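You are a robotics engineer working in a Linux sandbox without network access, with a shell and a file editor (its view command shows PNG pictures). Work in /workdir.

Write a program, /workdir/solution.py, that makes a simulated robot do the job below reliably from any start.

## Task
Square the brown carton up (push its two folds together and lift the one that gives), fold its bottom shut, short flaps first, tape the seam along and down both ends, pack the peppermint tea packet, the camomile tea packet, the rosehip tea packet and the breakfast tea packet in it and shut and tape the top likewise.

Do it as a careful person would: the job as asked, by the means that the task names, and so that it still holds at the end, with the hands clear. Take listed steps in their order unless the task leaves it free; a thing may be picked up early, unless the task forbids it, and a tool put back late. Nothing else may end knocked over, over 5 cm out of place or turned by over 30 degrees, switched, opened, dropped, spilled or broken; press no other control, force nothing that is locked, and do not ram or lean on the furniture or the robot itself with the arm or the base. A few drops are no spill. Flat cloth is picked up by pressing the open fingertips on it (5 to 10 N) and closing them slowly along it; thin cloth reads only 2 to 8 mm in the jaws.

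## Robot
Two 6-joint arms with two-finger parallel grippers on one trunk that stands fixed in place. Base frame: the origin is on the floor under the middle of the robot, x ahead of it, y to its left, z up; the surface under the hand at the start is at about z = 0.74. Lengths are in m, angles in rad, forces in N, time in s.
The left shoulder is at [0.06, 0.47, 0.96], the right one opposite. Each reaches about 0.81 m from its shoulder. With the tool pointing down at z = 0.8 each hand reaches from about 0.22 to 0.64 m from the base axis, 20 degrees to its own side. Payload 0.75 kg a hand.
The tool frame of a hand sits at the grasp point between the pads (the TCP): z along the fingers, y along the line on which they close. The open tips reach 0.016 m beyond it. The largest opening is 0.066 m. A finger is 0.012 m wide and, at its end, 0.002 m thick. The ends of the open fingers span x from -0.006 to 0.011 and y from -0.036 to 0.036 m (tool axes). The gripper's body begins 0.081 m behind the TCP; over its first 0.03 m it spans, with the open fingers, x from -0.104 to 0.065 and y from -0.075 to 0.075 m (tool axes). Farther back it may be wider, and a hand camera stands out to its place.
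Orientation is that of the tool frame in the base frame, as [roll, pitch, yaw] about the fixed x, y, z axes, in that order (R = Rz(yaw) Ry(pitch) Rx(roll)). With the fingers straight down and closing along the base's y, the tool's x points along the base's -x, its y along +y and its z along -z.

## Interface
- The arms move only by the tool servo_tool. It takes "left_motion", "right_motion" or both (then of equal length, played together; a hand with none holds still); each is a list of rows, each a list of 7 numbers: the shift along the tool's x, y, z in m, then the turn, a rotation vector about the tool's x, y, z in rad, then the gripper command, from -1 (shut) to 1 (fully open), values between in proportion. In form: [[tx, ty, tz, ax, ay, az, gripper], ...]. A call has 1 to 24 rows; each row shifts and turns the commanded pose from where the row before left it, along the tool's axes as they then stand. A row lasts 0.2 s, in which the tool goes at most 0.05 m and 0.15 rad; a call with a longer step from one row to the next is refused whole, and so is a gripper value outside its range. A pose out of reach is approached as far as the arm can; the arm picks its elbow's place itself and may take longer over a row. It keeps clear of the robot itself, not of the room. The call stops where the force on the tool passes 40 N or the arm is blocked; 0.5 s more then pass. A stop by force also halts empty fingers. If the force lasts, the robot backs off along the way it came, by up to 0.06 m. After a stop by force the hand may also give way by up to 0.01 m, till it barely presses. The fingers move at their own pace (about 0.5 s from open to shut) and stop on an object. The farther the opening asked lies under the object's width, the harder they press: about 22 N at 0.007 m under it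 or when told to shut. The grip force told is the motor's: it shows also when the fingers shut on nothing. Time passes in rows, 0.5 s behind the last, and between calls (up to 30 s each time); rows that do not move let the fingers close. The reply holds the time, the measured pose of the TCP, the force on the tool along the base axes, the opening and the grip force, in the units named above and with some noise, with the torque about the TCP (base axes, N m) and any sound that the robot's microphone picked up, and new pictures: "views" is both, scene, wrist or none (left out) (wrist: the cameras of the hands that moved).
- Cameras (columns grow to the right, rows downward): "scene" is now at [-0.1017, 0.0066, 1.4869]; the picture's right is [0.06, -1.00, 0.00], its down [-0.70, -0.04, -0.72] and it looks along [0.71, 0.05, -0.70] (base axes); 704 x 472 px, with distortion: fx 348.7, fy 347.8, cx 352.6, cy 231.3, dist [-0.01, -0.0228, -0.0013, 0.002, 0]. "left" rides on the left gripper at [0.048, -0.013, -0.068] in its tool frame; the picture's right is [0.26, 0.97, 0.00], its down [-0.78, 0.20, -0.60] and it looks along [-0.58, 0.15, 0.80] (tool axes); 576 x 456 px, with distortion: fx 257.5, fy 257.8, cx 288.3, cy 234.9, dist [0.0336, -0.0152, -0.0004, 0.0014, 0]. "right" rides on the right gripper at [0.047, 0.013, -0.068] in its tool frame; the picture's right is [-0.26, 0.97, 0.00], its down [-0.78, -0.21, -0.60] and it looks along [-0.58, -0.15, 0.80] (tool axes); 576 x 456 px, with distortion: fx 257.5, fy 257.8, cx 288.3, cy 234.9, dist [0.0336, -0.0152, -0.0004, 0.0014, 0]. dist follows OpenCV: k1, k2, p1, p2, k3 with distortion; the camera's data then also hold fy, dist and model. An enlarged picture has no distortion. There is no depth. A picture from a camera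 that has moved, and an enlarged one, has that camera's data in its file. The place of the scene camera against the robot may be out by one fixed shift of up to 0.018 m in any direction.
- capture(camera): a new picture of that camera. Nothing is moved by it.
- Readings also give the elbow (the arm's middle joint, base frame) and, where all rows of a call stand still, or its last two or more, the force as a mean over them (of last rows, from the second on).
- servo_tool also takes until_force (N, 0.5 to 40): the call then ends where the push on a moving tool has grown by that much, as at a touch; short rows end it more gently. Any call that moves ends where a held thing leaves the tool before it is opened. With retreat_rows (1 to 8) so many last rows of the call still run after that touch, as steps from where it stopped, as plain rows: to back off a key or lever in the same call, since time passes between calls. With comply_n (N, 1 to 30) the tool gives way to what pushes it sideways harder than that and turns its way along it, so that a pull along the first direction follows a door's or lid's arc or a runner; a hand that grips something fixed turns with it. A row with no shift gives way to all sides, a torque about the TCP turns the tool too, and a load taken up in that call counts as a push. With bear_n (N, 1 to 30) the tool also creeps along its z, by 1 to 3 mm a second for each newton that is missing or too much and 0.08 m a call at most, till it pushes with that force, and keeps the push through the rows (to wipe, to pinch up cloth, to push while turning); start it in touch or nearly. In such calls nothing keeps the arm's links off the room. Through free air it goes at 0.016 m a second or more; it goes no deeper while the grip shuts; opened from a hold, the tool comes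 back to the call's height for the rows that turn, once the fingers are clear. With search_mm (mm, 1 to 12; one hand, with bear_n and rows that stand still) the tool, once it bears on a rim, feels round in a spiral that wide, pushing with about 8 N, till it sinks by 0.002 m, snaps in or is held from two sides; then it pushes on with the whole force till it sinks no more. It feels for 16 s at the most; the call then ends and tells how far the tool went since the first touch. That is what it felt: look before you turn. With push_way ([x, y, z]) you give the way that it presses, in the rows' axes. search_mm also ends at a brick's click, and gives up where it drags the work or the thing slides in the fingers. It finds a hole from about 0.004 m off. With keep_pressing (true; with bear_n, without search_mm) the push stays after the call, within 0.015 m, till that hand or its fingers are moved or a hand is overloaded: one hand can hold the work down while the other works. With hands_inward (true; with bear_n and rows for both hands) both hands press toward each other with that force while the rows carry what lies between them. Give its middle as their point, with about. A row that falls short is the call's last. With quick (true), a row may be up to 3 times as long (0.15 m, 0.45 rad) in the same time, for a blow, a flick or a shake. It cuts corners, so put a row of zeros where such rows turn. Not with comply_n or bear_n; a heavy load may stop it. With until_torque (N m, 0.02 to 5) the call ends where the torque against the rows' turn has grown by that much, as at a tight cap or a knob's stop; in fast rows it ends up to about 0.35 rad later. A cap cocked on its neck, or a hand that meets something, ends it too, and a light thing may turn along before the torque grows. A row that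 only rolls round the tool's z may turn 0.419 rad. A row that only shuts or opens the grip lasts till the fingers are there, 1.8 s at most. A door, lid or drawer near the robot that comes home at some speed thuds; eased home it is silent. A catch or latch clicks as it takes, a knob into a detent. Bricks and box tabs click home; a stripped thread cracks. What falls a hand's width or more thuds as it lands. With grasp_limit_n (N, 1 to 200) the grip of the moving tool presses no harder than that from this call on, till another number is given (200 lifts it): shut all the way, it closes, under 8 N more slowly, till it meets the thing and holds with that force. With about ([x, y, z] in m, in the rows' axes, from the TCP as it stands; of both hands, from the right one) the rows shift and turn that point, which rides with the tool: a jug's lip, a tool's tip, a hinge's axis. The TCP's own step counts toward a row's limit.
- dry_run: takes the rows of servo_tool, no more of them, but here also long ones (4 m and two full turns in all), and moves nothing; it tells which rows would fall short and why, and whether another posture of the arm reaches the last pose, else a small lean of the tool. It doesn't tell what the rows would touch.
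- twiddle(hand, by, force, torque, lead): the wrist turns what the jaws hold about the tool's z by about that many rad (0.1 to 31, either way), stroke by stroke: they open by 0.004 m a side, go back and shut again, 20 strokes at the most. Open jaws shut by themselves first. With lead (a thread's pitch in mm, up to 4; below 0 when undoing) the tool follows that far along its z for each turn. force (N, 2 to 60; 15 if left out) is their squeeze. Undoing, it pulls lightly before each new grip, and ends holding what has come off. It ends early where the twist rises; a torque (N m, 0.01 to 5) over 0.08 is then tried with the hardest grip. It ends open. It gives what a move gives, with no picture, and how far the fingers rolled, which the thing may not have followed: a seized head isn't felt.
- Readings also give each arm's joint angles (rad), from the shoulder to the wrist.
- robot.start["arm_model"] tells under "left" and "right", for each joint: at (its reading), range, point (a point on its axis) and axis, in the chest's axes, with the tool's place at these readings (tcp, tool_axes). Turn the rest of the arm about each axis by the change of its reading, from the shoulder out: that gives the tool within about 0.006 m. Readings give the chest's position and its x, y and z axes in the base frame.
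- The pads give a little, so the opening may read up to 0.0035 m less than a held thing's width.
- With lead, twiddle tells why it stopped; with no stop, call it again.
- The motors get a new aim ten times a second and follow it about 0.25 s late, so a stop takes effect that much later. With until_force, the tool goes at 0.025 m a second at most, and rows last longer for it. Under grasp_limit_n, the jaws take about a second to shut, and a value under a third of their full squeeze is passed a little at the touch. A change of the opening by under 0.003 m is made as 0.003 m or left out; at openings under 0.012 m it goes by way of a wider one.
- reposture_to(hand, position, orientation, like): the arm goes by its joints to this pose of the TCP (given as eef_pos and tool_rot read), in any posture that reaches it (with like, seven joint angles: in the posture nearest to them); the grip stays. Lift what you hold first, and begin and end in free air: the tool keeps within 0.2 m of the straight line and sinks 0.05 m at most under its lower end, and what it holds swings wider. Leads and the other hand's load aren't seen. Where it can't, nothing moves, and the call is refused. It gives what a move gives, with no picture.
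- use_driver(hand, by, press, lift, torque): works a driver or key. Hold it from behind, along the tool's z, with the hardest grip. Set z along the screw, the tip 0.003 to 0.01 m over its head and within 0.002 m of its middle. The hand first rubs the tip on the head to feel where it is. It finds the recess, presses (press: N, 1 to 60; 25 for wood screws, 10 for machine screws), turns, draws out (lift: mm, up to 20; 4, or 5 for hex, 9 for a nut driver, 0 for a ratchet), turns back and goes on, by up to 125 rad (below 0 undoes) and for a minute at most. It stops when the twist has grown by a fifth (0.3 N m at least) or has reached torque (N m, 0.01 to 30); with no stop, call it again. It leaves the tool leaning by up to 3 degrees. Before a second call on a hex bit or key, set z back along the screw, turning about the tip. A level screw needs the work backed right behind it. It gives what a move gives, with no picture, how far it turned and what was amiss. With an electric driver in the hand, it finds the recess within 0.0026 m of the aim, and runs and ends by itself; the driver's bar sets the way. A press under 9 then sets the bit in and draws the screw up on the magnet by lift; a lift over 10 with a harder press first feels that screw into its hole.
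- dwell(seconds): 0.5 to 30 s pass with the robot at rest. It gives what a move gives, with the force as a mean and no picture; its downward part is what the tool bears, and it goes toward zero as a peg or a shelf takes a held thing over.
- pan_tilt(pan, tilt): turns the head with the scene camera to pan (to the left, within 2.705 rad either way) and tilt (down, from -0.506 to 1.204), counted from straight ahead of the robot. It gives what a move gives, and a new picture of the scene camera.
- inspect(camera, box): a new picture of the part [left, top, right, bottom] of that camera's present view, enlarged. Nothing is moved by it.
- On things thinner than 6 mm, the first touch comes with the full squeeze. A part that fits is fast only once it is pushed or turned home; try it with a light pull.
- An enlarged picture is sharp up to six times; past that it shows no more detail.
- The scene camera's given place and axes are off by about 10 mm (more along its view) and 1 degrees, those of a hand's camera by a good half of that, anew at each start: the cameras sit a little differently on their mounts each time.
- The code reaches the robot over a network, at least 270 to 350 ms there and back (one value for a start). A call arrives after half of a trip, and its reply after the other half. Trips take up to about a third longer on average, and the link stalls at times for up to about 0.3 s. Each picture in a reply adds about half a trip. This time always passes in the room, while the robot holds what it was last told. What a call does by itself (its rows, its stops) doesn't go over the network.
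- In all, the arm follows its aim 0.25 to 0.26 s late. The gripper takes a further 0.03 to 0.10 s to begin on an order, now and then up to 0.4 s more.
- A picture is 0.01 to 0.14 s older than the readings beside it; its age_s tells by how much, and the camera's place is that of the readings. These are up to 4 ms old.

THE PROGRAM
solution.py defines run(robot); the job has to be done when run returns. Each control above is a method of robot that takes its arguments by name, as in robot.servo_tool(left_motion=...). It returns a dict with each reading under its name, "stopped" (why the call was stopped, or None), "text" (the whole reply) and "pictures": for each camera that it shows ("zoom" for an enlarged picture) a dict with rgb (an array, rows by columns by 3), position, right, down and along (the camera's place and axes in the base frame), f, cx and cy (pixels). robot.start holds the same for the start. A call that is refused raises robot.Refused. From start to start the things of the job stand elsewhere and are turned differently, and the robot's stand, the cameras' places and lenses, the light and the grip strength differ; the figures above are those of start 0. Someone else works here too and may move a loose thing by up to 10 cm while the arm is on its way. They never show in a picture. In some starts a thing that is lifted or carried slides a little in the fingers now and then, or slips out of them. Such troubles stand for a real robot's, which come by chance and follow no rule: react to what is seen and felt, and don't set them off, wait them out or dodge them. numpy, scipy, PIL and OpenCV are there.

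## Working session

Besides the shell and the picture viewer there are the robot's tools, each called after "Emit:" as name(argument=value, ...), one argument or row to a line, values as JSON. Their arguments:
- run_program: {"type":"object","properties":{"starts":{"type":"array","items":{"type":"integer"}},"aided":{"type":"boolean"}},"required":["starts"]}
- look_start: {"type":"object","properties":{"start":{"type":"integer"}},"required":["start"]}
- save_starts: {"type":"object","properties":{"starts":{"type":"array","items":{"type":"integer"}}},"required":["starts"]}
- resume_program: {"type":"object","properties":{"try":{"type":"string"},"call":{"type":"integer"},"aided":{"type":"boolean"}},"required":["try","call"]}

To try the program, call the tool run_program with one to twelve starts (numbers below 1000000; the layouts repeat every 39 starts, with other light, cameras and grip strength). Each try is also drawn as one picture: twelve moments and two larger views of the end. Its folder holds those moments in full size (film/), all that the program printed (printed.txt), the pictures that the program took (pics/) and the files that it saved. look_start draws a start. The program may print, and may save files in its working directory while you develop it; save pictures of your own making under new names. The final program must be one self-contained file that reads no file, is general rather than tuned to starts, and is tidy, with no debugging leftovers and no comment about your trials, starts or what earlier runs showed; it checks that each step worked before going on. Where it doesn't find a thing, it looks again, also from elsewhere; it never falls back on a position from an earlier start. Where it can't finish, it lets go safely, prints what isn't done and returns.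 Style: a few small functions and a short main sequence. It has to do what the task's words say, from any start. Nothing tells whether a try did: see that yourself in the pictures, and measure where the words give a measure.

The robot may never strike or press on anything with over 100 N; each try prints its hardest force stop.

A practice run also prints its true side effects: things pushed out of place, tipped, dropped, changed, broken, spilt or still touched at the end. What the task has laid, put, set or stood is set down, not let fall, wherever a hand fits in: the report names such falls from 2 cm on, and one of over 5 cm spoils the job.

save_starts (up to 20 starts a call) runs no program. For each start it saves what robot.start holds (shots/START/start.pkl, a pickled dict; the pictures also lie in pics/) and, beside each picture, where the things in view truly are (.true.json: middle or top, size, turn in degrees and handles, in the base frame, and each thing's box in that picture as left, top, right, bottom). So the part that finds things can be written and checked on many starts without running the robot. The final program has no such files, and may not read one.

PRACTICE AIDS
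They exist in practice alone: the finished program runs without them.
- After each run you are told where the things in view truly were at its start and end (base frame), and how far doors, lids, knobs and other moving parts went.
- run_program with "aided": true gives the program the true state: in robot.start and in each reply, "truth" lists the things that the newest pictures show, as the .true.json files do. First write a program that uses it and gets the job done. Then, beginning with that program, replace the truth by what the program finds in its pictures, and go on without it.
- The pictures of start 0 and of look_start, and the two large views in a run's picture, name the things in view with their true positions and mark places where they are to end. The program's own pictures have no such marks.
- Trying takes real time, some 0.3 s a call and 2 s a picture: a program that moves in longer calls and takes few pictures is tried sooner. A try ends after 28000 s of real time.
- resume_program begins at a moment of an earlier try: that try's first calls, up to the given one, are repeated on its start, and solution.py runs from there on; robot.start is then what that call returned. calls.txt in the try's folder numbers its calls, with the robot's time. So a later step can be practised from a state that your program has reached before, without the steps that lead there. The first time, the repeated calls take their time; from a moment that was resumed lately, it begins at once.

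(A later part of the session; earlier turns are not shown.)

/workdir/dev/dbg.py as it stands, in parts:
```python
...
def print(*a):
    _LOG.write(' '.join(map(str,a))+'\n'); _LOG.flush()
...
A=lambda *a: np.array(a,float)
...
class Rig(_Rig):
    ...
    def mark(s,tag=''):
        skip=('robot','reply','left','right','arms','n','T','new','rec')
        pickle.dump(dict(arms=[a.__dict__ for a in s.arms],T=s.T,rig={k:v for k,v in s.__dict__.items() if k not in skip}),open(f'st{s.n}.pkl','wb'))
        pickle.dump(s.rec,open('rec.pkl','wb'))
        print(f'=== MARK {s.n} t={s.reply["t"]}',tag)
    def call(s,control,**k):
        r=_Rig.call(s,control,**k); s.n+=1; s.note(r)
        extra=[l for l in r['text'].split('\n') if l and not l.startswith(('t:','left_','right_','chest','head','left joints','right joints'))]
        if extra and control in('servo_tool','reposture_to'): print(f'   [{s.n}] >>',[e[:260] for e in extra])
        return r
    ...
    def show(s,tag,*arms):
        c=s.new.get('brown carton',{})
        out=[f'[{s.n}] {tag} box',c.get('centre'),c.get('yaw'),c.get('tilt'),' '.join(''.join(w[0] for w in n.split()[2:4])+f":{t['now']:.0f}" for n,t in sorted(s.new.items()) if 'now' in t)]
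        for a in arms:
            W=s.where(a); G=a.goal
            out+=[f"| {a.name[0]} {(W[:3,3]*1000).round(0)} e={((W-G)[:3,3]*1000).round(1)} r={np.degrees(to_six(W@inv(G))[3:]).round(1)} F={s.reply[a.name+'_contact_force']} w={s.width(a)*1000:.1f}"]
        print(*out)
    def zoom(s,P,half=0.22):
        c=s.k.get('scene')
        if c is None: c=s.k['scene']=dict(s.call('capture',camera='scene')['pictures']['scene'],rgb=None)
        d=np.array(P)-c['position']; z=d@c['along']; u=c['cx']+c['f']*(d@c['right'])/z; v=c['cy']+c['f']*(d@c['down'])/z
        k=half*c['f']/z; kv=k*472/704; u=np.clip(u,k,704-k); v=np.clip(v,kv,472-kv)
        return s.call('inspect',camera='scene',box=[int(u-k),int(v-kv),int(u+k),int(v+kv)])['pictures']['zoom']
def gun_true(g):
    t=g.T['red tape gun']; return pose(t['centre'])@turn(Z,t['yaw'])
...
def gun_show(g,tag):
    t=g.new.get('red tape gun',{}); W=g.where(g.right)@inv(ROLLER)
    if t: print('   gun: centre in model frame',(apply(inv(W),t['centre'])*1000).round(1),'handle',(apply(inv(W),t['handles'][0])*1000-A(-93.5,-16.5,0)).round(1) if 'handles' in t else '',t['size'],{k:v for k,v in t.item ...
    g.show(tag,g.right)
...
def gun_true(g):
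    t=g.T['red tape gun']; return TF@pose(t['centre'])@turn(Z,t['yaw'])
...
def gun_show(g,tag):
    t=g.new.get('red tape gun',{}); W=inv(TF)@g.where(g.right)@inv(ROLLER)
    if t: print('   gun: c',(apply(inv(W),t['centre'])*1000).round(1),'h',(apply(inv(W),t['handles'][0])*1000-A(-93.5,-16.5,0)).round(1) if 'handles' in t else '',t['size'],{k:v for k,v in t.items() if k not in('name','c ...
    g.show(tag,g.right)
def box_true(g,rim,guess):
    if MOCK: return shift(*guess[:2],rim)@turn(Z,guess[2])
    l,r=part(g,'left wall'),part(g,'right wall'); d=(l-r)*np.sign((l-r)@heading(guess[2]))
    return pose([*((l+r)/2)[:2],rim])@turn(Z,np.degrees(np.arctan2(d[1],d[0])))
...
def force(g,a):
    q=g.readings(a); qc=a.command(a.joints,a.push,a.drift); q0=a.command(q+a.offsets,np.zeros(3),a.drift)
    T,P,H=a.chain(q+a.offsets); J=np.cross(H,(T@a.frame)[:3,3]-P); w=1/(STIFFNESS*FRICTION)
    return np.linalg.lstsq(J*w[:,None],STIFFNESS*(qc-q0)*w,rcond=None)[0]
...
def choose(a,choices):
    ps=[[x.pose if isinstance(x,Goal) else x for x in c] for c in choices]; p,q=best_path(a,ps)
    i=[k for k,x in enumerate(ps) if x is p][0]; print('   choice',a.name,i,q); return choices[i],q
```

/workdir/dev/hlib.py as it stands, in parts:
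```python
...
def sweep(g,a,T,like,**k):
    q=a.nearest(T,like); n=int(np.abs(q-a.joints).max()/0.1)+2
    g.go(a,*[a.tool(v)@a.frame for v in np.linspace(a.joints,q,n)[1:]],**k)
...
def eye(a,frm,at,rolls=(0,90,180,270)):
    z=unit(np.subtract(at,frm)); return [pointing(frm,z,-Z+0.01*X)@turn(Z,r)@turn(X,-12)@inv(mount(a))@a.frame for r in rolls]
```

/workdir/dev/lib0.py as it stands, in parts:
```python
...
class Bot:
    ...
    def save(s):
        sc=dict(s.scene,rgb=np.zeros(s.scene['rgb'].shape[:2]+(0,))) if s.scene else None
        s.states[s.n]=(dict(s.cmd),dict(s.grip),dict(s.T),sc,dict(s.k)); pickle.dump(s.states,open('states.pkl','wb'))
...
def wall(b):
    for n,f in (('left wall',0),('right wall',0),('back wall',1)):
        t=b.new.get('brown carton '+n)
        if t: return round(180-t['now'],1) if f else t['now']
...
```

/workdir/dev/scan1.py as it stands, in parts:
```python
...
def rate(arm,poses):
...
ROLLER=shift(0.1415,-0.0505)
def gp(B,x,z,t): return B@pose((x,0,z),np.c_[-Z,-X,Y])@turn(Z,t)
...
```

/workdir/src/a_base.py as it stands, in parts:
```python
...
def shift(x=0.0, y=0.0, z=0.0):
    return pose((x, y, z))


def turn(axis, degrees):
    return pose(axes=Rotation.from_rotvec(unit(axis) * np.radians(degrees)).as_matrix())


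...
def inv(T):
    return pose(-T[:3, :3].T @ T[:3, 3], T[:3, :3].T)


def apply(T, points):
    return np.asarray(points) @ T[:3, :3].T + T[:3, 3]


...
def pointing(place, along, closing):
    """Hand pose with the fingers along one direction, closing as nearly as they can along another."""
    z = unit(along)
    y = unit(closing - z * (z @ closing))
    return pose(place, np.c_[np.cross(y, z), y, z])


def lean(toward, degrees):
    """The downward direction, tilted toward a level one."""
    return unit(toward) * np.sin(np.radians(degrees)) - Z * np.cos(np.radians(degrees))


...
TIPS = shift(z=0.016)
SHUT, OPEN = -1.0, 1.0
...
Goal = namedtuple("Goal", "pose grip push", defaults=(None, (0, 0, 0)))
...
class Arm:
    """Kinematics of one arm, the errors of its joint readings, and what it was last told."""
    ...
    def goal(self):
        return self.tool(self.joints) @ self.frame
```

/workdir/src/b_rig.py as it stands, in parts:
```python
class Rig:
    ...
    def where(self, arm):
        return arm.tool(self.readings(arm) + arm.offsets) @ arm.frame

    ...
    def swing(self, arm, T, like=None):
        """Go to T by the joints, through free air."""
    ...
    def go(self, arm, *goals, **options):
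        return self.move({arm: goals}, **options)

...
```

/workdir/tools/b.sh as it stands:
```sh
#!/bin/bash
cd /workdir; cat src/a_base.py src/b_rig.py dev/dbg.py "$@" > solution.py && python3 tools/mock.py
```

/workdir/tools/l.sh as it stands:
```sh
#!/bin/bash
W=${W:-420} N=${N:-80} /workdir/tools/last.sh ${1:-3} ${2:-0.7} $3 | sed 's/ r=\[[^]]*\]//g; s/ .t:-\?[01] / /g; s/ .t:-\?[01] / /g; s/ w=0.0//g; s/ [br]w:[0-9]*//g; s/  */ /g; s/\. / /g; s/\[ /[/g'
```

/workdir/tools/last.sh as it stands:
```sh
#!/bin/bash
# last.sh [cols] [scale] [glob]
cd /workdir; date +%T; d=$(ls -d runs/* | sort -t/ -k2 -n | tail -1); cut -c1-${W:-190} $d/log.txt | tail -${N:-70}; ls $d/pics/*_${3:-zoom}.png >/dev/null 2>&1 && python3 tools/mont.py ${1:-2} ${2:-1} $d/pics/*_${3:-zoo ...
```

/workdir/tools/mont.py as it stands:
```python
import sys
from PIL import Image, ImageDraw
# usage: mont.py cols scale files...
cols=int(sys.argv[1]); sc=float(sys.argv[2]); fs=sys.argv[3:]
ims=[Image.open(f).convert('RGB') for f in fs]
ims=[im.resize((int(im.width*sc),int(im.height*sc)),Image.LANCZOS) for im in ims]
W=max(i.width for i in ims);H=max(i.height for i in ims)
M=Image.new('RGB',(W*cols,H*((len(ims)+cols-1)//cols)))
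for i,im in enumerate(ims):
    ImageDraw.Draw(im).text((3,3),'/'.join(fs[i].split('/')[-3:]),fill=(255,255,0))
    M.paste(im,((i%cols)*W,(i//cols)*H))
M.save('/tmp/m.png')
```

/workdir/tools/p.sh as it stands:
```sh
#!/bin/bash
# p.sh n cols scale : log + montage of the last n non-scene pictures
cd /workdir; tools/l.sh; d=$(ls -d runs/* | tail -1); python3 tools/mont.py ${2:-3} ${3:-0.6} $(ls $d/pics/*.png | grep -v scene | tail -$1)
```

```bash
cd /workdir && tools/l.sh 3 0.6 | grep -v MARK
```

```text
03:19:23
 gun: c [4.5 -4.2 -2.5] h [4.2 -4.4 -4.3] [0.307, 0.125, 0.058] {} ['leaflet']
[111] (0.117, 0.012) [-118 -4 6.] [0.5 -0.2 -1.2] [0.966 0.048 1.616 0.322 0.584 2.868] box [0.416, 0.011, 0.864] 152.0 90 bb:90 bt:2 fb:90 rb:90 | r [278 -2 919.] e=[-2.7 -3.2 -6.4] F=[2.1, 2.9, -2.1] w=21.8
 gun: c [4.9 -3.5 -2.6] h [4.3 -4.3 -4.2] [0.307, 0.125, 0.058] {} ['leaflet']
[113] (0.127, 0.004) [-121 -2 -1.] [0.9 -1.9 0.9] [1.007 0.044 1.644 0.257 0.547 2.93 ] box [0.416, 0.011, 0.864] 152.0 90 bb:90 bt:2 fb:90 rb:90 | r [276 2 913.] e=[4.3 -3.9 -5.1] F=[3.6, 6.1, -2.2] w=21.8
 [114] >> ['heard: snap, rip, snap']
 gun: c [3.6 -5.2 0 ] h [3.7 -3.8 -6.2] [0.307, 0.125, 0.058] {} ['leaflet']
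[115] (0.126, -0.01) [-117 6 -7.] [0.1 -3.8 1.4] [1.018 0.049 1.682 0.237 0.501 2.935] box [0.416, 0.011, 0.864] 152.0 90 bb:90 bt:2 fb:90 rb:90 | r [283 7 907.] e=[10.3 1.1 3.3] F=[1.3, 4.3, 4.4] w=21.8
 gun: c [4 -7.5 2.6] h [4.3 -3.4 -8.9] [0.307, 0.125, 0.058] {} ['leaflet']
[117] (0.126, -0.025) [-114 14 -7.] [-1.2 -3.8 -1.9] [1.018 0.058 1.721 0.26 0.454 2.909] box [0.416, 0.011, 0.864] 152.0 90 bb:90 bt:2 fb:90 rb:90 | r [290 13 907.] e=[17.4 7.1 18.3] F=[0.4, 2.8, 8.9] w=22.2
 gun: c [2.9 -8 5 ] h [3.6 -3.5 -9.7] [0.307, 0.125, 0.058] {} ['leaflet']
[119] (0.126, -0.04) [-111 21 -7.] [-2 -3.4 -6.6] [1.018 0.069 1.758 0.288 0.407 2.878] box [0.416, 0.011, 0.864] 152.0 90 bb:90 bt:2 fb:90 rb:90 | r [295 18 906.] e=[22.8 12.4 32.6] F=[-0.3, 1.8, 14.5] w=22.6
[121] end box [0.416, 0.011, 0.864] 152.0 90 bb:90 bt:2 fb:90 rb:90
```

View /tmp/m.png

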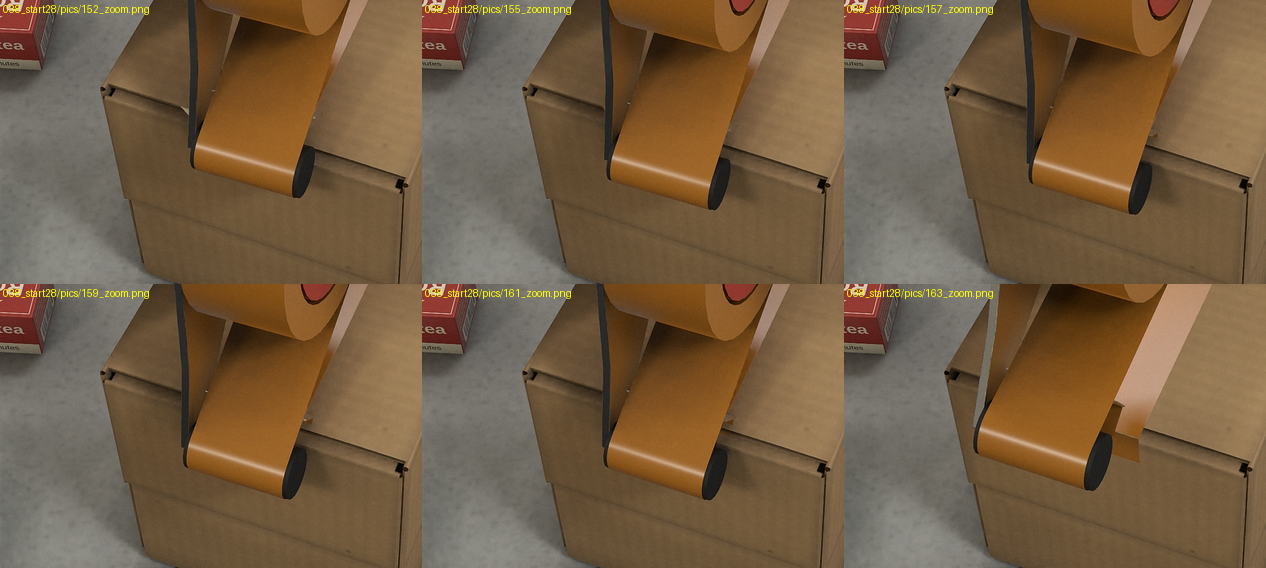

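```bash
cd /workdir
cat dev/scan1.py; cat runs/034*/log.txt | cut -c1-200 | head -20; grep -n "pointing" runs/034*/solution.py | tail -3
```

```text
exec(open('src/a_base.py').read()); exec(open('src/b_rig.py').read())
np.set_printoptions(precision=2,suppress=True,linewidth=200)
def rate(arm,poses):
    best=None
    dense=[between(A,B,p) for A,B in zip(poses,poses[1:]+poses[-1:]) for p in np.linspace(0,1,steps_needed(A,B,0.02,0.1),endpoint=False)]
    for first in arm.postures(poses[0]):
        path=[first]
        try:
            for T in dense: path.append(arm.nearest(T,path[-1]))
        except Trouble: continue
        path=np.array(path); jump=np.abs(np.diff(path,axis=0)).max()
        if jump>0.6: continue
        room=min((path-LOWEST).min(),(HIGHEST-path).min(),np.abs(path[:,4]).min(),path[:,2].min()-0.37)
        if best is None or room>best[0]: best=(room,path)
    return best
ROLLER=shift(0.1415,-0.0505)
def gp(B,x,z,t): return B@pose((x,0,z),np.c_[-Z,-X,Y])@turn(Z,t)
def tape(B): return [gp(B,-.15,-.05,-5),gp(B,-.125,-.05,-5),gp(B,-.125,.012,-5),gp(B,0.05,.012,10),gp(B,.125,.012,55),gp(B,.125,-.05,55),gp(B,.14,-.06,25)]
if __name__=='__main__':
  for name,side in (('right',-1),('left',1)):
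    a=Arm(name,side)
    for s in (1,-1):
        a.frame=TIPS@inv(pointing([-0.034,-0.0165,-0.022],lean(X,35),s*Y))@ROLLER
        print(name,'cube','under' if s>0 else 'top'); hs=range(-180,180,15); print('          ',*[f'{h:4d}' for h in hs])
        for x,y in ((.38,0),(.38,-.06),(.38,-.14),(.38,-.22),(.44,-.14),(.44,-.22)):
            out=[]
            for h in hs:
                r=[rate(a,tape(shift(x,y*-side,z)@turn(Z,h))) for z in (.914,.843)]
                out.append('   .' if None in r else f'{min(k[0] for k in r)*100:4.0f}')
            print(f'{x:.2f} {y*-side:5.2f}',*out)
   choice right 0 [-0.086  0.235  1.914  0.392  0.429  2.55 ]
   gun: c [181.  -68.8   2.1] h [198.  -35.2 -51.4] [0.307, 0.125, 0.058] {} []
[93] at box [0.416, 0.011, 0.864] 152.0 90 bb:90 bt:2 bw:90 fb:89 lb:90 lw:90 rb:90 rt:-0 rw:90 | r [ 560. -481.  748.] e=[ 0.8 -1.9  1.2] r=[-0.5 -0.2 -0.1] F=[-3.5, 0.7, 3.0] w=42.5
   gun: c [181.7 -68.3   1.2] h [198.4 -33.9 -52.3] [0.307, 0.125, 0.058] {} []
[94] shut box [0.416, 0.011, 0.864] 152.0 90 bb:90 bt:2 bw:90 fb:89 lb:90 lw:90 rb:90 rt:-0 rw:90 | r [ 560. -480.  747.] e=[ 0.6 -1.4  0. ] r=[-0.4 -0.   0.1] F=[-5.1, 0.2, 2.7] w=21.8
   gun: c [ 4.4  2.1 -9.3] h [ 7.8  2.7 13.5] [0.307, 0.125, 0.058] {} []
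[96] lifted box [0.416, 0.011, 0.864] 152.0 90 bb:90 bt:2 bw:90 fb:89 ft:-0 lb:90 lw:90 rb:90 rt:-0 rw:90 | r [ 661. -480.  969.] e=[ 3.  -1.7 -0.1] r=[-0.   0.1 -0.1] F=[6.7, -1.6, -4.6] w=21.8
   choice right 0 [ 0.383  0.477  0.961  0.734  1.048 -0.836]
[-0.109 -0.084  2.141  0.351  0.522  2.583]
[-0.042  0.218  1.357  0.932  1.275 -1.255]
   gun: c [  8.2  -2.6 -12.7] h [11.1 -3.8 10.7] [0.307, 0.125, 0.058] {} []
[99] upright box [0.416, 0.011, 0.864] 152.0 90 bb:90 bt:2 bw:90 fb:89 ft:0 lb:90 lw:90 rb:90 rt:-0 rw:90 | r [ 514. -117.  867.] e=[-0.5 -1.1 -2.2] r=[-0.2  0.3  0.4] F=[9.3, 2.2, -2.1] w=21.8
[ 0.406  0.438  1.275  0.866  0.838 -1.059]
=== MARK 100 t=216.8 
   gun: c [  8.5  -1.3 -13.1] h [13.  -5.6  9.6] [0.307, 0.125, 0.058] {} []
[101] press [-1.8  4.1 -5.7] box [0.416, 0.011, 0.864] 152.0 90 bb:90 bt:2 bw:90 fb:89 lb:90 lw:90 rb:90 rt:-0 rw:90 | r [ 494. -105.  867.] e=[-2.9  2.3 -1.5] r=[ 0.9  2.1 -1.4] F=[12.2, 0.7, -3.5] w
   gun: c [  8.4   0.4 -12.9] h [12.6 -7.6 10.1] [0.307, 0.125, 0.058] {} []
[102] up [-1.2  3.6 -3.2] box [0.416, 0.011, 0.864] 152.0 90 bb:90 bt:2 bw:90 fb:89 lb:90 lw:90 rb:90 rt:-0 rw:90 | r [ 490. -100.  911.] e=[-7.2  7.1  2. ] r=[ 1.4  3.1 -2. ] F=[4.1, -2.7, -8.3] w=22
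=== MARK 102 t=221.0 
   gun: c [  8.   -0.3 -13.1] h [12.2 -8.4 10.2] [0.307, 0.125, 0.058] {} []
389:    return H@shift(z=up)@turn(Y,t)@shift(z=0.076)@turn(Y,65-lam-t)@turn(Z,skew)@pointing((0,0,0),lean(X,65),s*Z)@shift(0,s*(0.002+0.466*o),o)
396:    T=B@pointing([0,-0.076,-0.009],-Z,Y); E=shift(S1[0],S1[1],rim)@turn(Z,S1[2])@inv(B)@T
420:    G=gun_true(g); H=pointing([-0.034,-0.0165,-0.022],lean(X,35),-Y); T=G@H
```

```bash
cd /workdir && cat > dev/scan3.py <<'EOF'
__name__='x'; exec(open('dev/scan1.py').read())
H0=pointing([-0.034,-0.0165,-0.022],lean(X,35),-Y); E=shift(.008,0,-.013)@turn(Y,14); H=inv(E)@H0; print(H[:3,3]*1000,np.degrees(np.arctan2(H[0,2],-H[2,2])))
def tape(B): return [gp(B,-.145,-.05,-8),gp(B,-.125,-.05,-8),gp(B,-.125,.012,-8),gp(B,0.0,.012,10),gp(B,.125,.012,55),gp(B,.125,-.05,55),gp(B,.125,-.05,40)]
a=Arm('right',-1); a.frame=TIPS@inv(H)@ROLLER
hs=range(90,210,8); print('          ',*[f'{h:7d}' for h in hs])
for x,y in ((.38,0),(.38,-.06),(.38,-.14),(.38,-.22),(.42,0),(.42,-.06),(.42,-.14),(.42,-.22)):
    out=[]
    for h in hs:
        r=[rate(a,tape(shift(x,y,z)@turn(Z,h))) for z in (.914,.843)]
        out.append('/'.join('  .' if k is None else f'{k[0]*100:3.0f}' for k in r))
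    print(f'{x:.2f} {y:5.2f}',*out)
for z in (.914,.843):
    r=rate(a,tape(shift(.38,-.06,z)@turn(Z,146))); print(r and r[1][::3])
EOF
python3 dev/scan3.py
```

```text
[-38.58 -16.5  -18.89] 49.00000000000001
                90      98     106     114     122     130     138     146     154     162     170     178     186     194     202
0.38  0.00   ./  .   ./  .   ./  .   ./  .   ./  .   ./  .   ./  .   ./  9   ./ 43   ./  .   ./  .   ./  .   ./  .   ./  .   ./  .
0.38 -0.06   ./  .   ./  .   ./  .   ./  .   ./  .   ./  .   ./ 22  54/ 45  39/ 62   ./ 43   ./  .   ./  .   ./  .   ./  .   ./  .
0.38 -0.14   ./  .   ./  .   ./  .   ./  .   ./  .  41/ 38  64/ 55  79/ 62  63/ 58  36/ 53   ./ 43   ./  .   ./  .   ./  .   ./  .
0.38 -0.22   ./  .   ./  .   ./  .  32/ 34  51/ 50  62/ 63  72/ 61  81/ 58  73/ 54  52/ 50  25/ 46   ./  .   ./  .   ./  .   ./  .
0.42  0.00   ./  .   ./  .   ./  .   ./  .   ./  .   ./  .   ./  .   ./ 17   ./  .   ./  .   ./  .   ./  .   ./  .   ./  .   ./  .
0.42 -0.06   ./  .   ./  .   ./  .   ./  .   ./  .   ./  .   ./ 24  36/ 46   ./ 39   ./  .   ./  .   ./  .   ./  .   ./  .   ./  .
0.42 -0.14   ./  .   ./  .   ./  .   ./  .   ./  .  42/ 38  65/ 55  58/ 62  27/ 56   ./ 33   ./  .   ./  .   ./  .   ./  .   ./  .
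0.42 -0.22   ./  .   ./  .   ./  .  25/ 32  58/ 50  70/ 63  81/ 60  67/ 56  43/ 52   1/ 45   ./  .   ./  .   ./  .   ./  .   ./  .
[[ 0.39  0.41  1.2   0.55  1.03 -0.7 ]
 [ 0.43  0.37  1.21  0.53  1.03 -0.65]
 [ 0.43  0.38  1.03  0.49  1.17 -0.56]
 [ 0.63  0.22  1.26  0.27  1.   -0.41]
 [ 0.87  0.13  1.37 -0.03  0.92 -0.15]
 [ 1.2   0.16  1.38 -0.51  0.98  0.23]
 [ 1.5   0.34  1.25 -0.89  1.21  0.44]
 [ 1.7   0.65  0.96 -1.12  1.47  0.43]
 [ 1.7   0.67  1.08 -1.14  1.41  0.55]
 [ 1.64  0.55  1.21 -1.03  1.28  0.62]]
[[ 0.39  0.45  1.37  0.64  0.85 -0.85]
 [ 0.43  0.4   1.4   0.62  0.85 -0.8 ]
 [ 0.43  0.38  1.29  0.55  0.96 -0.7 ]
 [ 0.63  0.22  1.49  0.33  0.77 -0.5 ]
 [ 0.87  0.15  1.59 -0.04  0.68 -0.14]
 [ 1.2   0.18  1.59 -0.62  0.79  0.39]
 [ 1.5   0.37  1.44 -0.97  1.08  0.64]
 [ 1.7   0.69  1.12 -1.15  1.39  0.62]
 [ 1.7   0.75  1.18 -1.17  1.34  0.72]
 [ 1.64  0.62  1.33 -1.09  1.19  0.8 ]]
```

```bash
cd /workdir && cat > dev/h6.py <<'EOF'
@guarded
def run(robot):
    g=Rig(robot,('033_start28',89)); L,R=g.arms; S=(0.38,-0.057,-28)
    B=box_true(g,0.9138,S); d=-B[:3,0]; g.k['B']=B; N=apply(B,(-0.11,0,-0.0))
    def sh(tag): gun_show(g,f'{tag} {(apply(inv(B),g.where(R)[:3,3])*1000).round()} {force(g,R).round(1)}')
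    g.T['red tape gun']={'centre':[0.576,-0.466,0.769],'yaw':10}
    G=gun_true(g); H=pointing([-0.034,-0.0165,-0.022],lean(X,38),-Y); T=G@H; g.k['G']=G
    p,q=choose(R,[[shift(z=0.15)@T,T]])
    g.go(R,shift(0,-0.12,0.03)@R.goal); g.swing(R,p[0],q); g.go(R,Goal(shift(z=0.08)@T,0.3),views='wrist'); g.go(R,T,speed=0.06)
    g.go(R,Goal(T,SHUT),rest=3,views='wrist'); H=pointing([-0.038,-0.0165,-0.019],lean(X,49),-Y)
    R.frame=TIPS@inv(H)@ROLLER; R.load=(4.4,A(-0.115,0.05,0))
    g.go(R,shift(z=0.12)@R.goal,shift(-0.08,0,0.2)@R.goal,speed=0.08,views='wrist'); sh('lifted')
    p,q=choose(R,[[gp(B,-.15,0.0,-8),gp(B,-.125,-.05,-8),gp(B,-.125,.012,-8),gp(B,0.05,.012,-5)]])
    sweep(g,R,shift(-0.0,-0.2,0)@p[0],q); g.go(R,p[0],gp(B,-0.145,-0.05,-8),speed=0.1,views='wrist'); sh('upright'); g.mark()
    g.go(R,Goal(gp(B,-0.1253,-0.05,-8),push=d*2.5),speed=0.03); sh('press')
    g.go(R,Goal(gp(B,-0.1253,-0.002,-8),push=d*2.5+Z),speed=0.03); sh('up')
    g.go(R,Goal(gp(B,-0.122,0.008,-8),push=d*1.5),Goal(gp(B,-0.11,0.012,-5),push=d-Z*3),Goal(gp(B,-0.03,0.012,5),push=d-Z*5),speed=0.03,views='wrist'); sh('along')
    s=np.sign(L.goal[2,1]); pin=B@pointing((-0.02,0.047,0),lean(-Y,50),s*Z)
    g.go(L,Goal(shift(z=0.02)@L.goal),speed=0.05); g.go(L,shift(z=0.02)@pin,speed=0.1); g.go(L,Goal(pin,push=-8*Z),speed=0.04); g.show('pin',L); g.mark()
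    g.go(R,Goal(gp(B,0.1,0.012,55),push=d-Z*3.5),speed=0.04,rate=0.3,views='wrist'); sh('end'); g.mark()
    for x,z,t,f in ((0.117,0.011,55,-2.5*Z),(0.125,0.002,55,-Z-1.5*d),(0.1253,-0.02,55,-2*d),(0.1253,-0.05,55,-2*d),(0.1253,-0.05,35,-2*d)):
        g.go(R,Goal(gp(B,x,z,t),push=f),speed=0.03,rate=0.3); sh((x,z,t))
    g.go(R,gp(B,0.15,-0.03,35),gp(B,0.15,0.04,20),gp(B,0.05,0.06,0),speed=0.08); g.zoom(N,0.15); g.show('end'); g.mark()
EOF
tools/b.sh dev/hlib.py dev/h6.py
```

```text
line [406, 430] move {'r_table': -22, 'r_leaflet': -69}
line [406, 432, 414] move {'r_leaflet': -63}
line [406, 432] move {'r_leaflet': -15}
line [406, 433] move {'r_leaflet': -8}
line [406, 434] move {'r_leaflet': 5}
line [406, 435] move {'arms': 45, 'r_leaflet': 7}
line [406, 437] move {'arms': 47}
line [406, 437] move {'arms': 39}
line [406, 437] move {'arms': 37}
line [406, 438] move {'arms': 19}
line [406, 441] move {'arms': 37}
mock ok
```

Emit:
resume_program(
  try="033_start28",
  call=89,
  aided=true,
)

```text
start 28: the program ran to its end; ended at 256 s after 25 calls; force stops 0; side effects: tea carton front bottom is still touched; tape gun is still touched; picture: runs/039_start28/film.png
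truly, at the start (base frame, m): brown carton middle [0.438, -0.094, 0.742], turned -89.0 degrees; peppermint tea packet middle [0.347, 0.184, 0.759], turned -4.0 degrees; brown carton inside top [0.396, -0.094, 0.818], turned -89.0 degrees; camomile tea packet middle [0.47, 0.312, 0.759], turned -43.0 degrees; rosehip tea packet middle [0.492, 0.157, 0.759], turned 72.0 degrees; breakfast tea packet middle [0.655, 0.24, 0.759], turned -165.0 degrees; brown carton left bottom flap middle [0.355, -0.06, 0.748], turned to 0.0 degrees (shut 90.0, open 0.0); brown carton front bottom flap middle [0.352, -0.095, 0.742], turned to 0.0 degrees (shut 90.0, open 0.0); brown carton left wall middle [0.438, -0.058, 0.748], turned to 2.0 degrees (shut 90.0, open 0.0); brown carton back bottom flap middle [0.355, -0.245, 0.751], turned to 0.0 degrees (shut 90.0, open 0.0); brown carton back wall middle [0.442, -0.243, 0.751], turned to 178.0 degrees (shut 90.0, open 0.0); brown carton left top flap middle [0.52, -0.057, 0.748], turned to 0.0 degrees (shut 90.0, open 0.0); brown carton front top flap middle [0.525, -0.092, 0.742], turned to 0.0 degrees (shut 90.0, open 0.0); brown carton back top flap middle [0.528, -0.242, 0.751], turned to 0.0 degrees (shut 90.0, open 0.0)
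truly, at the end (base frame, m): brown carton middle [0.416, 0.012, 0.864], turned 152.0 degrees; peppermint tea packet middle [0.347, 0.184, 0.759], turned -4.0 degrees; brown carton inside top [0.38, -0.056, 0.906], turned 152.0 degrees; camomile tea packet middle [0.47, 0.312, 0.759], turned -43.0 degrees; rosehip tea packet middle [0.5, 0.158, 0.759], turned 79.0 degrees; breakfast tea packet middle [0.655, 0.24, 0.759], turned -165.0 degrees; brown carton front bottom flap middle [0.398, -0.022, 0.912], turned to 90.3 degrees (shut 90.0, open 0.0); brown carton right bottom flap middle [0.315, -0.022, 0.908], turned to 90.0 degrees (shut 90.0, open 0.0); red tape gun middle [0.377, -0.052, 1.113], turned 124.0 degrees; brown carton back bottom flap middle [0.363, -0.091, 0.912], turned to 90.2 degrees (shut 90.0, open 0.0); brown carton right wall middle [0.281, -0.004, 0.864], turned to 90.2 degrees (shut 90.0, open 0.0); brown carton back wall middle [0.345, -0.124, 0.864], turned to 89.8 degrees (shut 90.0, open 0.0); brown carton front top flap middle [0.416, 0.012, 0.778], turned to 0.5 degrees (shut 90.0, open 0.0); brown carton right top flap middle [0.282, -0.004, 0.782], turned to -0.0 degrees (shut 90.0, open 0.0); brown carton back top flap middle [0.345, -0.124, 0.778], turned to 1.4 degrees (shut 90.0, open 0.0); leaflet middle [0.767, -0.124, 0.873], turned -93.0 degrees
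truly, parts that move: brown carton left bottom flap turns from 90 (shut) to 0 (open) degrees: 0 at the start, 0 to 90 on the way, 90 at the end; brown carton front bottom flap turns from 90 (shut) to 0 (open) degrees: 0 at the start, 0 to 90.3 on the way, 90.3 at the end; brown carton left wall turns from 90 (shut) to 0 (open) degrees: 2 at the start, 2 to 90.2 on the way, 90.2 at the end; brown carton back bottom flap turns from 90 (shut) to 0 (open) degrees: 0 at the start, 0 to 90.3 on the way, 90.2 at the end; brown carton back wall turns from 90 (shut) to 0 (open) degrees: 178 at the start, 89.8 to 178 on the way, 89.8 at the end; brown carton left top flap turns from 90 (shut) to 0 (open) degrees: 0 at the start, 0 to 0 on the way, 0 at the end; brown carton front top flap turns from 90 (shut) to 0 (open) degrees: 0 at the start, -0.1 to 0.6 on the way, 0.5 at the end; brown carton back top flap turns from 90 (shut) to 0 (open) degrees: 0 at the start, 0 to 2.1 on the way, 1.4 at the end
```

```bash
cd /workdir && tools/p.sh 7 4 0.6 | sed 's/\[0.307, 0.125, 0.058\] {}//'
```

```text
03:23:40
 choice right 0 [-0.093 0.224 1.958 0.518 0.36 2.423]
 gun: c [-4.3 3.9 0.4] h [-3.9 3.5 1.8]  []
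[95] lifted [442 -260 18.] [7.5 0.2 -4.1] box [0.416, 0.011, 0.864] 152.0 90 bb:90 bt:2 fb:89 lb:90 lw:90 rb:90 | r [664 -481 932.] e=[1.8 -3.6 0.2] F=[6.2, -2.0, -5.3] w=21.8
 choice right 0 [0.408 0.674 0.588 0.537 1.383 -0.613]
 gun: c [0.3 -1.8 -0.5] h [0.5 -4.1 0.7]  []
[98] upright [144 -1 -57.] [-0.8 -1.3 1.9] box [0.416, 0.011, 0.864] 152.0 90 bb:90 bt:2 fb:89 lb:90 lw:90 rb:90 | r [513 -116 857.] e=[-1.6 -0.5 -6.7] F=[10.4, 4.1, -3.1] w=21.8
=== MARK 98 t=216.2 
 gun: c [0.2 -3 -0.8] h [0.5 -5.6 -0.1]  []
[99] press [127 -0 -55.] [-2.8 1.2 -2.2] box [0.416, 0.011, 0.864] 152.0 90 bb:90 bt:2 fb:89 lb:90 lw:90 rb:90 | r [498 -108 859.] e=[1.1 -1 -5.1] F=[12.0, 2.4, -3.6] w=21.8
 gun: c [1.5 -2.3 -0.7] h [2 -6.1 0.6]  []
[100] up [123 2 3.] [-2.1 1.5 -2.7] box [0.416, 0.011, 0.864] 152.0 90 bb:90 bt:2 fb:89 lb:90 lw:90 rb:90 | r [496 -104 917.] e=[-1.5 2.9 5.4] F=[-7.3, -6.6, -7.6] w=21.8
 [101] >> ['heard: rip, rip']
 gun: c [2.4 -3.9 -2 ] h [2.9 -5.7 -1.6]  []
[102] along [29 3 15.] [-1.1 -0.1 -6.1] box [0.416, 0.012, 0.864] 152.0 90 bb:90 bt:2 fb:90 lb:90 lw:90 rb:90 | r [413 -61 928.] e=[0.7 3.1 2.5] F=[5.8, 4.4, 4.3] w=21.8
[105] pin box [0.416, 0.012, 0.864] 152.0 90 bb:90 fb:90 lb:90 lw:90 rb:90 | l [387 1 914.] e=[-1.2 1.2 0.4] F=[0.4, 0.7, 9.9]
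=== MARK 105 t=231.8 
 [106] >> ['heard: rip, rip, rip, rip']
 [107] >> ['heard: rip, rip']
 gun: c [1.2 -5.2 -1.5] h [1.9 -7.9 -2 ]  []
[107] end [-103 3 15.] [-0.8 -0.7 -4.2] box [0.416, 0.012, 0.864] 152.0 90 bb:90 fb:90 lb:90 lw:90 rb:90 | r [295 -2 929.] e=[-1 4.1 3.1] F=[1.7, -7.6, -0.5] w=21.8
=== MARK 107 t=240.8 
 gun: c [1.3 -5.5 -1 ] h [1.6 -8.4 -1.6]  []
[108] (0.117, 0.011, 55) [-120 0 8.] [0.5 -0 -2.3] box [0.416, 0.012, 0.864] 152.0 90 bb:90 fb:90 lb:90 lw:90 rb:90 | r [278 3 922.] e=[-2.6 1.6 -2.5] F=[0.6, -8.0, -5.0] w=21.8
 gun: c [0.7 -5.5 -1.7] h [1.2 -7.3 -2.2]  []
[109] (0.125, 0.002, 55) [-121 1 7.] [1.3 -0 -2.5] box [0.416, 0.012, 0.864] 152.0 90 bb:90 fb:90 lb:90 lw:90 rb:90 | r [277 4 921.] e=[3.7 -1 4.9] F=[1.1, -8.2, -4.2] w=21.8
 gun: c [1.9 -5.3 -1.1] h [0.9 -5.8 -1.8]  []
[110] (0.1253, -0.02, 55) [-124 -0 -14.] [3.2 0.3 -2.6] box [0.416, 0.012, 0.864] 152.0 90 bb:90 fb:90 lb:90 lw:90 rb:90 | r [274 4 900.] e=[1.1 -1 6.3] F=[-0.9, 0.7, -1.9] w=21.8
 gun: c [1.9 -4.7 -0.4] h [2.2 -5.3 -1.7]  []
[111] (0.1253, -0.05, 55) [-124 0 -43.] [3.4 0.6 -2.9] box [0.416, 0.012, 0.864] 152.0 90 bb:90 fb:90 lb:90 lw:90 rb:90 | r [274 4 871.] e=[1.4 -0.7 7.1] F=[-1.6, 1.5, -0.8] w=21.8
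 [112] >> ['heard: snap']
 gun: c [3 -6.3 0.8] h [2.5 -4.5 -1.2]  []
[112] (0.1253, -0.05, 35) [-121 2 -49.] [2.9 0.2 -5 ] box [0.416, 0.012, 0.864] 152.0 90 bb:90 fb:90 lb:90 lw:90 rb:90 | r [278 5 865.] e=[4.8 0.2 1.1] F=[-2.6, 10.9, -3.8] w=22.2
[114] end box [0.416, 0.012, 0.864] 152.0 90 bb:90 fb:90 lb:90 rb:90
=== MARK 114 t=255.5 
```

View /tmp/m.png

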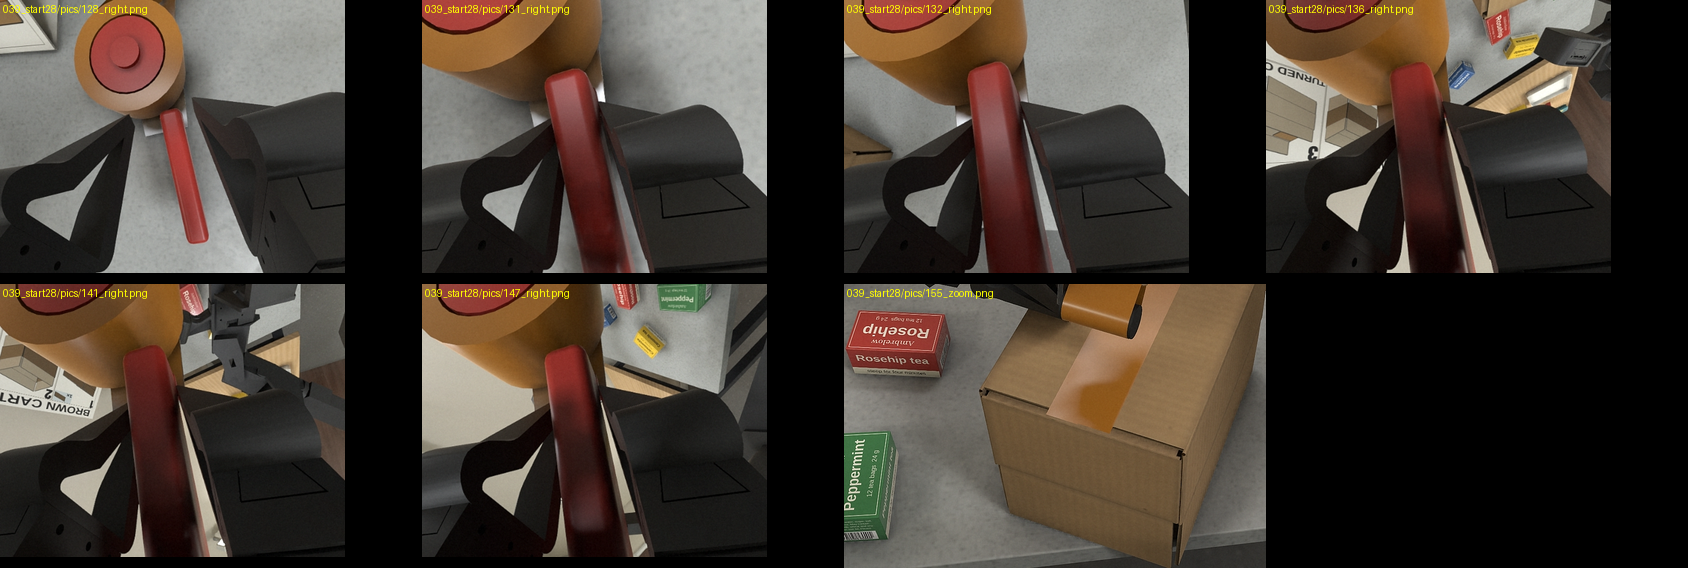

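```bash
cd /workdir
cat > dev/h5.py <<'EOF'
@guarded
def run(robot):
    g=Rig(robot,('039_start28',107)); L,R=g.arms; B=g.k['B']; d=-B[:3,0]; N=apply(B,(-0.11,0,-0.0))
    def sh(tag): gun_show(g,f'{tag} {(apply(inv(B),g.where(R)[:3,3])*1000).round()} {force(g,R).round(1)}')
    for x,z,t,f in ((0.117,0.011,58,-4*Z),(0.125,0.002,60,-3*Z-2*d),(0.1253,-0.01,60,-Z-4*d),(0.1253,-0.022,60,-Z-5*d),(0.1253,-0.036,60,-Z-6*d),(0.1253,-0.05,60,-Z-7*d),(0.1253,-0.05,35,-4*d)):
        g.go(R,Goal(gp(B,x,z,t),push=f),speed=0.03,rate=0.3); sh((x,z,t))
    g.go(R,gp(B,0.15,-0.03,35),gp(B,0.15,0.04,20),gp(B,0.05,0.06,0),speed=0.08); g.zoom(N,0.15); g.show('end'); g.mark()
    g.go(R,shift(0,-0.15,0.03)@R.goal); g.go(L,Goal(shift(z=0.03)@L.goal),speed=0.05); g.go(L,shift(0.05,0.05,0.06)@L.goal)
    p,q=choose(L,[[T] for T in eye(L,apply(B,(0.19,0.13,0.1)),apply(B,(0.11,0,-0.02)))]); g.swing(L,p[0],q); g.call('capture',camera='left')
EOF
tools/b.sh dev/hlib.py dev/h5.py
```

```text
line [406, 425] move {'arms': 37}
Traceback (most recent call last):
  File "/workdir/tools/mock.py", line 40, in <module>
    try: run(Fake()); builtins.print('mock ok')
  File "/workdir/solution.py", line 406, in run
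    try: f(robot)
  File "/workdir/solution.py", line 427, in run
    p,q=choose(L,[[T] for T in eye(L,apply(B,(0.19,0.13,0.1)),apply(B,(0.11,0,-0.02)))]); g.swing(L,p[0],q); g.call('capture',camera='left')
  File "/workdir/solution.py", line 383, in choose
    ps=[[x.pose if isinstance(x,Goal) else x for x in c] for c in choices]; p,q=best_path(a,ps)
  File "/workdir/solution.py", line 297, in best_path
    raise Trouble(f"the {arm.name} arm finds no way to {choices[0][-1][:3, 3].round(3)}")
Trouble: the left arm finds no way to [ 0.553 -0.056  0.946]
```

```bash
cd /workdir && head -n -2 dev/h5.py > /tmp/x && mv /tmp/x dev/h5.py && tools/b.sh dev/hlib.py dev/h5.py
```

```text
line [406, 425] move {'arms': 37}
mock ok
```

Emit:
resume_program(
  try="039_start28",
  call=107,
  aided=true,
)

```text
start 28: the program ran to its end; ended at 259 s after 9 calls; force stops 0; side effects: tea carton front bottom is still touched; tape gun is still touched; picture: runs/040_start28/film.png
truly, at the start (base frame, m): brown carton middle [0.438, -0.094, 0.742], turned -89.0 degrees; peppermint tea packet middle [0.347, 0.184, 0.759], turned -4.0 degrees; brown carton inside top [0.396, -0.094, 0.818], turned -89.0 degrees; camomile tea packet middle [0.47, 0.312, 0.759], turned -43.0 degrees; rosehip tea packet middle [0.492, 0.157, 0.759], turned 72.0 degrees; breakfast tea packet middle [0.655, 0.24, 0.759], turned -165.0 degrees; brown carton left bottom flap middle [0.355, -0.06, 0.748], turned to 0.0 degrees (shut 90.0, open 0.0); brown carton front bottom flap middle [0.352, -0.095, 0.742], turned to 0.0 degrees (shut 90.0, open 0.0); brown carton left wall middle [0.438, -0.058, 0.748], turned to 2.0 degrees (shut 90.0, open 0.0); brown carton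 back bottom flap middle [0.355, -0.245, 0.751], turned to 0.0 degrees (shut 90.0, open 0.0); brown carton back wall middle [0.442, -0.243, 0.751], turned to 178.0 degrees (shut 90.0, open 0.0); brown carton left top flap middle [0.52, -0.057, 0.748], turned to 0.0 degrees (shut 90.0, open 0.0); brown carton front top flap middle [0.525, -0.092, 0.742], turned to 0.0 degrees (shut 90.0, open 0.0); brown carton back top flap middle [0.528, -0.242, 0.751], turned to 0.0 degrees (shut 90.0, open 0.0)
truly, at the end (base frame, m): brown carton middle [0.417, 0.012, 0.864], turned 152.0 degrees; peppermint tea packet middle [0.347, 0.184, 0.759], turned -4.0 degrees; brown carton inside top [0.381, -0.056, 0.906], turned 152.0 degrees; camomile tea packet middle [0.47, 0.312, 0.759], turned -43.0 degrees; rosehip tea packet middle [0.5, 0.158, 0.759], turned 79.0 degrees; breakfast tea packet middle [0.655, 0.24, 0.759], turned -165.0 degrees; brown carton front bottom flap middle [0.399, -0.022, 0.912], turned to 90.3 degrees (shut 90.0, open 0.0); brown carton right bottom flap middle [0.316, -0.022, 0.908], turned to 90.0 degrees (shut 90.0, open 0.0); red tape gun middle [0.378, -0.053, 1.11], turned 141.0 degrees; brown carton back bottom flap middle [0.364, -0.091, 0.912], turned to 90.1 degrees (shut 90.0, open 0.0); brown carton right wall middle [0.282, -0.005, 0.864], turned to 90.2 degrees (shut 90.0, open 0.0); brown carton back wall middle [0.346, -0.125, 0.864], turned to 89.8 degrees (shut 90.0, open 0.0); brown carton front top flap middle [0.416, 0.011, 0.778], turned to 0.5 degrees (shut 90.0, open 0.0); brown carton right top flap middle [0.282, -0.005, 0.782], turned to -0.0 degrees (shut 90.0, open 0.0); brown carton back top flap middle [0.346, -0.124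, 0.778], turned to 1.3 degrees (shut 90.0, open 0.0); leaflet middle [0.767, -0.124, 0.873], turned -93.0 degrees
truly, parts that move: brown carton left bottom flap turns from 90 (shut) to 0 (open) degrees: 0 at the start, 0 to 90 on the way, 90 at the end; brown carton front bottom flap turns from 90 (shut) to 0 (open) degrees: 0 at the start, 0 to 90.3 on the way, 90.3 at the end; brown carton left wall turns from 90 (shut) to 0 (open) degrees: 2 at the start, 2 to 90.2 on the way, 90.2 at the end; brown carton back bottom flap turns from 90 (shut) to 0 (open) degrees: 0 at the start, 0 to 90.3 on the way, 90.1 at the end; brown carton back wall turns from 90 (shut) to 0 (open) degrees: 178 at the start, 89.8 to 178 on the way, 89.8 at the end; brown carton left top flap turns from 90 (shut) to 0 (open) degrees: 0 at the start, 0 to 0 on the way, 0 at the end; brown carton front top flap turns from 90 (shut) to 0 (open) degrees: 0 at the start, 0 to 0.5 on the way, 0.5 at the end; brown carton back top flap turns from 90 (shut) to 0 (open) degrees: 0 at the start, 0 to 2.1 on the way, 1.3 at the end
```

```bash
cd /workdir && tools/p.sh 1 1 0.8 | sed 's/\[0.307, 0.125, 0.058\] {}//; s/ bb:.* rb:[0-9]*//'
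```

```text
03:26:47
 gun: c [-0.1 -4.9 -1.4] h [0.7 -6.2 -2.1]  ['leaflet']
[108] (0.117, 0.011, 58) [-124 -1 1.] [0 -1.6 -1.8] box [0.416, 0.012, 0.864] 152.0 90 | r [274 4 915.] e=[-6.3 2.3 -9.7] F=[1.1, -7.5, -4.6] w=21.8
 gun: c [0.9 -5.4 -0.9] h [1.5 -6.8 -1.5]  ['leaflet']
[109] (0.125, 0.002, 60) [-124 -1 -2.] [1.2 0 -1.2] box [0.416, 0.012, 0.864] 152.0 90 | r [273 3 911.] e=[0.1 -1.7 -4.4] F=[0.7, -8.5, -5.5] w=21.8
 gun: c [2.3 -6.3 -1 ] h [2 -5.2 -1.6]  ['leaflet']
[110] (0.1253, -0.01, 60) [-122 -1 -4.] [3.7 -1.1 -2.2] box [0.416, 0.012, 0.864] 152.0 90 | r [276 3 910.] e=[3 -2.3 6 ] F=[-3.2, 0.6, -1.1] w=22.2
 gun: c [2.6 -7.6 -0.1] h [2.1 -4.8 -0.7]  ['leaflet']
[111] (0.1253, -0.022, 60) [-119 -0 -13.] [4.8 -1 -3.5] box [0.416, 0.012, 0.864] 152.0 90 | r [278 2 901.] e=[5.2 -2.9 9.2] F=[-3.0, 0.8, -1.4] w=22.2
 gun: c [3.8 -8.3 -0.3] h [2.3 -3.4 -0.5]  ['leaflet']
[112] (0.1253, -0.036, 60) [-118 -3 -26.] [6.1 -0.7 -3.7] box [0.416, 0.012, 0.864] 152.0 90 | r [279 -1 888.] e=[5.6 -5.6 9.8] F=[-4.5, 2.0, -1.2] w=22.6
 gun: c [3.7 -9.2 -0.4] h [2.4 -1.6 -0.9]  ['leaflet']
[113] (0.1253, -0.05, 60) [-113 -2 -39.] [5.8 -1.5 -4.1] box [0.416, 0.012, 0.864] 152.0 90 | r [283 -2 875.] e=[10.1 -6.9 11 ] F=[-4.1, 1.9, -0.8] w=22.9
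 [114] >> ['heard: snap']
 gun: c [5.1 -9.3 0 ] h [4.2 -0.1 -1.6]  ['leaflet']
[114] (0.1253, -0.05, 35) [-111 2 -43.] [4 -0.2 -7.2] box [0.417, 0.012, 0.864] 152.0 90 | r [287 1 871.] e=[13.8 -4.5 7 ] F=[-3.4, 8.6, -3.1] w=23.3
[116] end box [0.417, 0.012, 0.864] 152.0 90
=== MARK 116 t=258.6 
```

View /tmp/m.png

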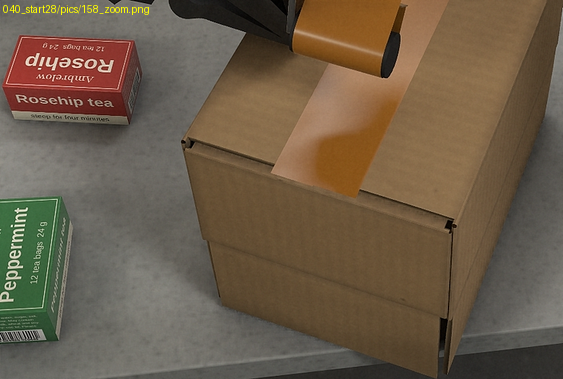

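```bash
cd /workdir && grep -n -B1 -A2 heard runs/034*/log.txt | cut -c1-220; python3 - <<'EOF'
from PIL import Image
import glob
a=Image.open('runs/038_start28/pics/163_zoom.png').crop((350,130,590,370)).resize((720,720),Image.LANCZOS)
fs=glob.glob('runs/00[1-4]*/pics/*zoom.png'); print(fs)
a.save('/tmp/m.png')
EOF
```

```text
21-[103] over [-0.8  2.8 -6.7] box [0.416, 0.011, 0.864] 152.0 90 bb:90 bt:2 bw:90 fb:89 lb:90 lw:90 rb:90 rt:-0 rw:90 | r [ 485. -108.  910.] e=[  0.4  -7.  -15.9] r=[-1.   1.6 -0.4] F=[12.8, 2.6, -1.8] w=22.6
22:   [104] >> ['heard: rip']
23-   gun: c [  4.6  10.7 -13.3] h [ 13.5 -13.    4.4] [0.307, 0.125, 0.058] {} []
24-[104] along [ -1.3  10.5 -18.4] box [0.414, 0.011, 0.864] 152.0 90 bb:90 bt:3 bw:90 fb:89 lb:90 lw:90 rb:90 rt:-0 rw:90 | r [445. -97. 911.] e=[ 33.1 -33.  -15.1] r=[-3.  -1.7 -2. ] F=[17.2, 0.1, -3.1] w=28.1
['runs/004_start5/pics/008_zoom.png', 'runs/004_start5/pics/007_zoom.png', 'runs/004_start5/pics/006_zoom.png']
```

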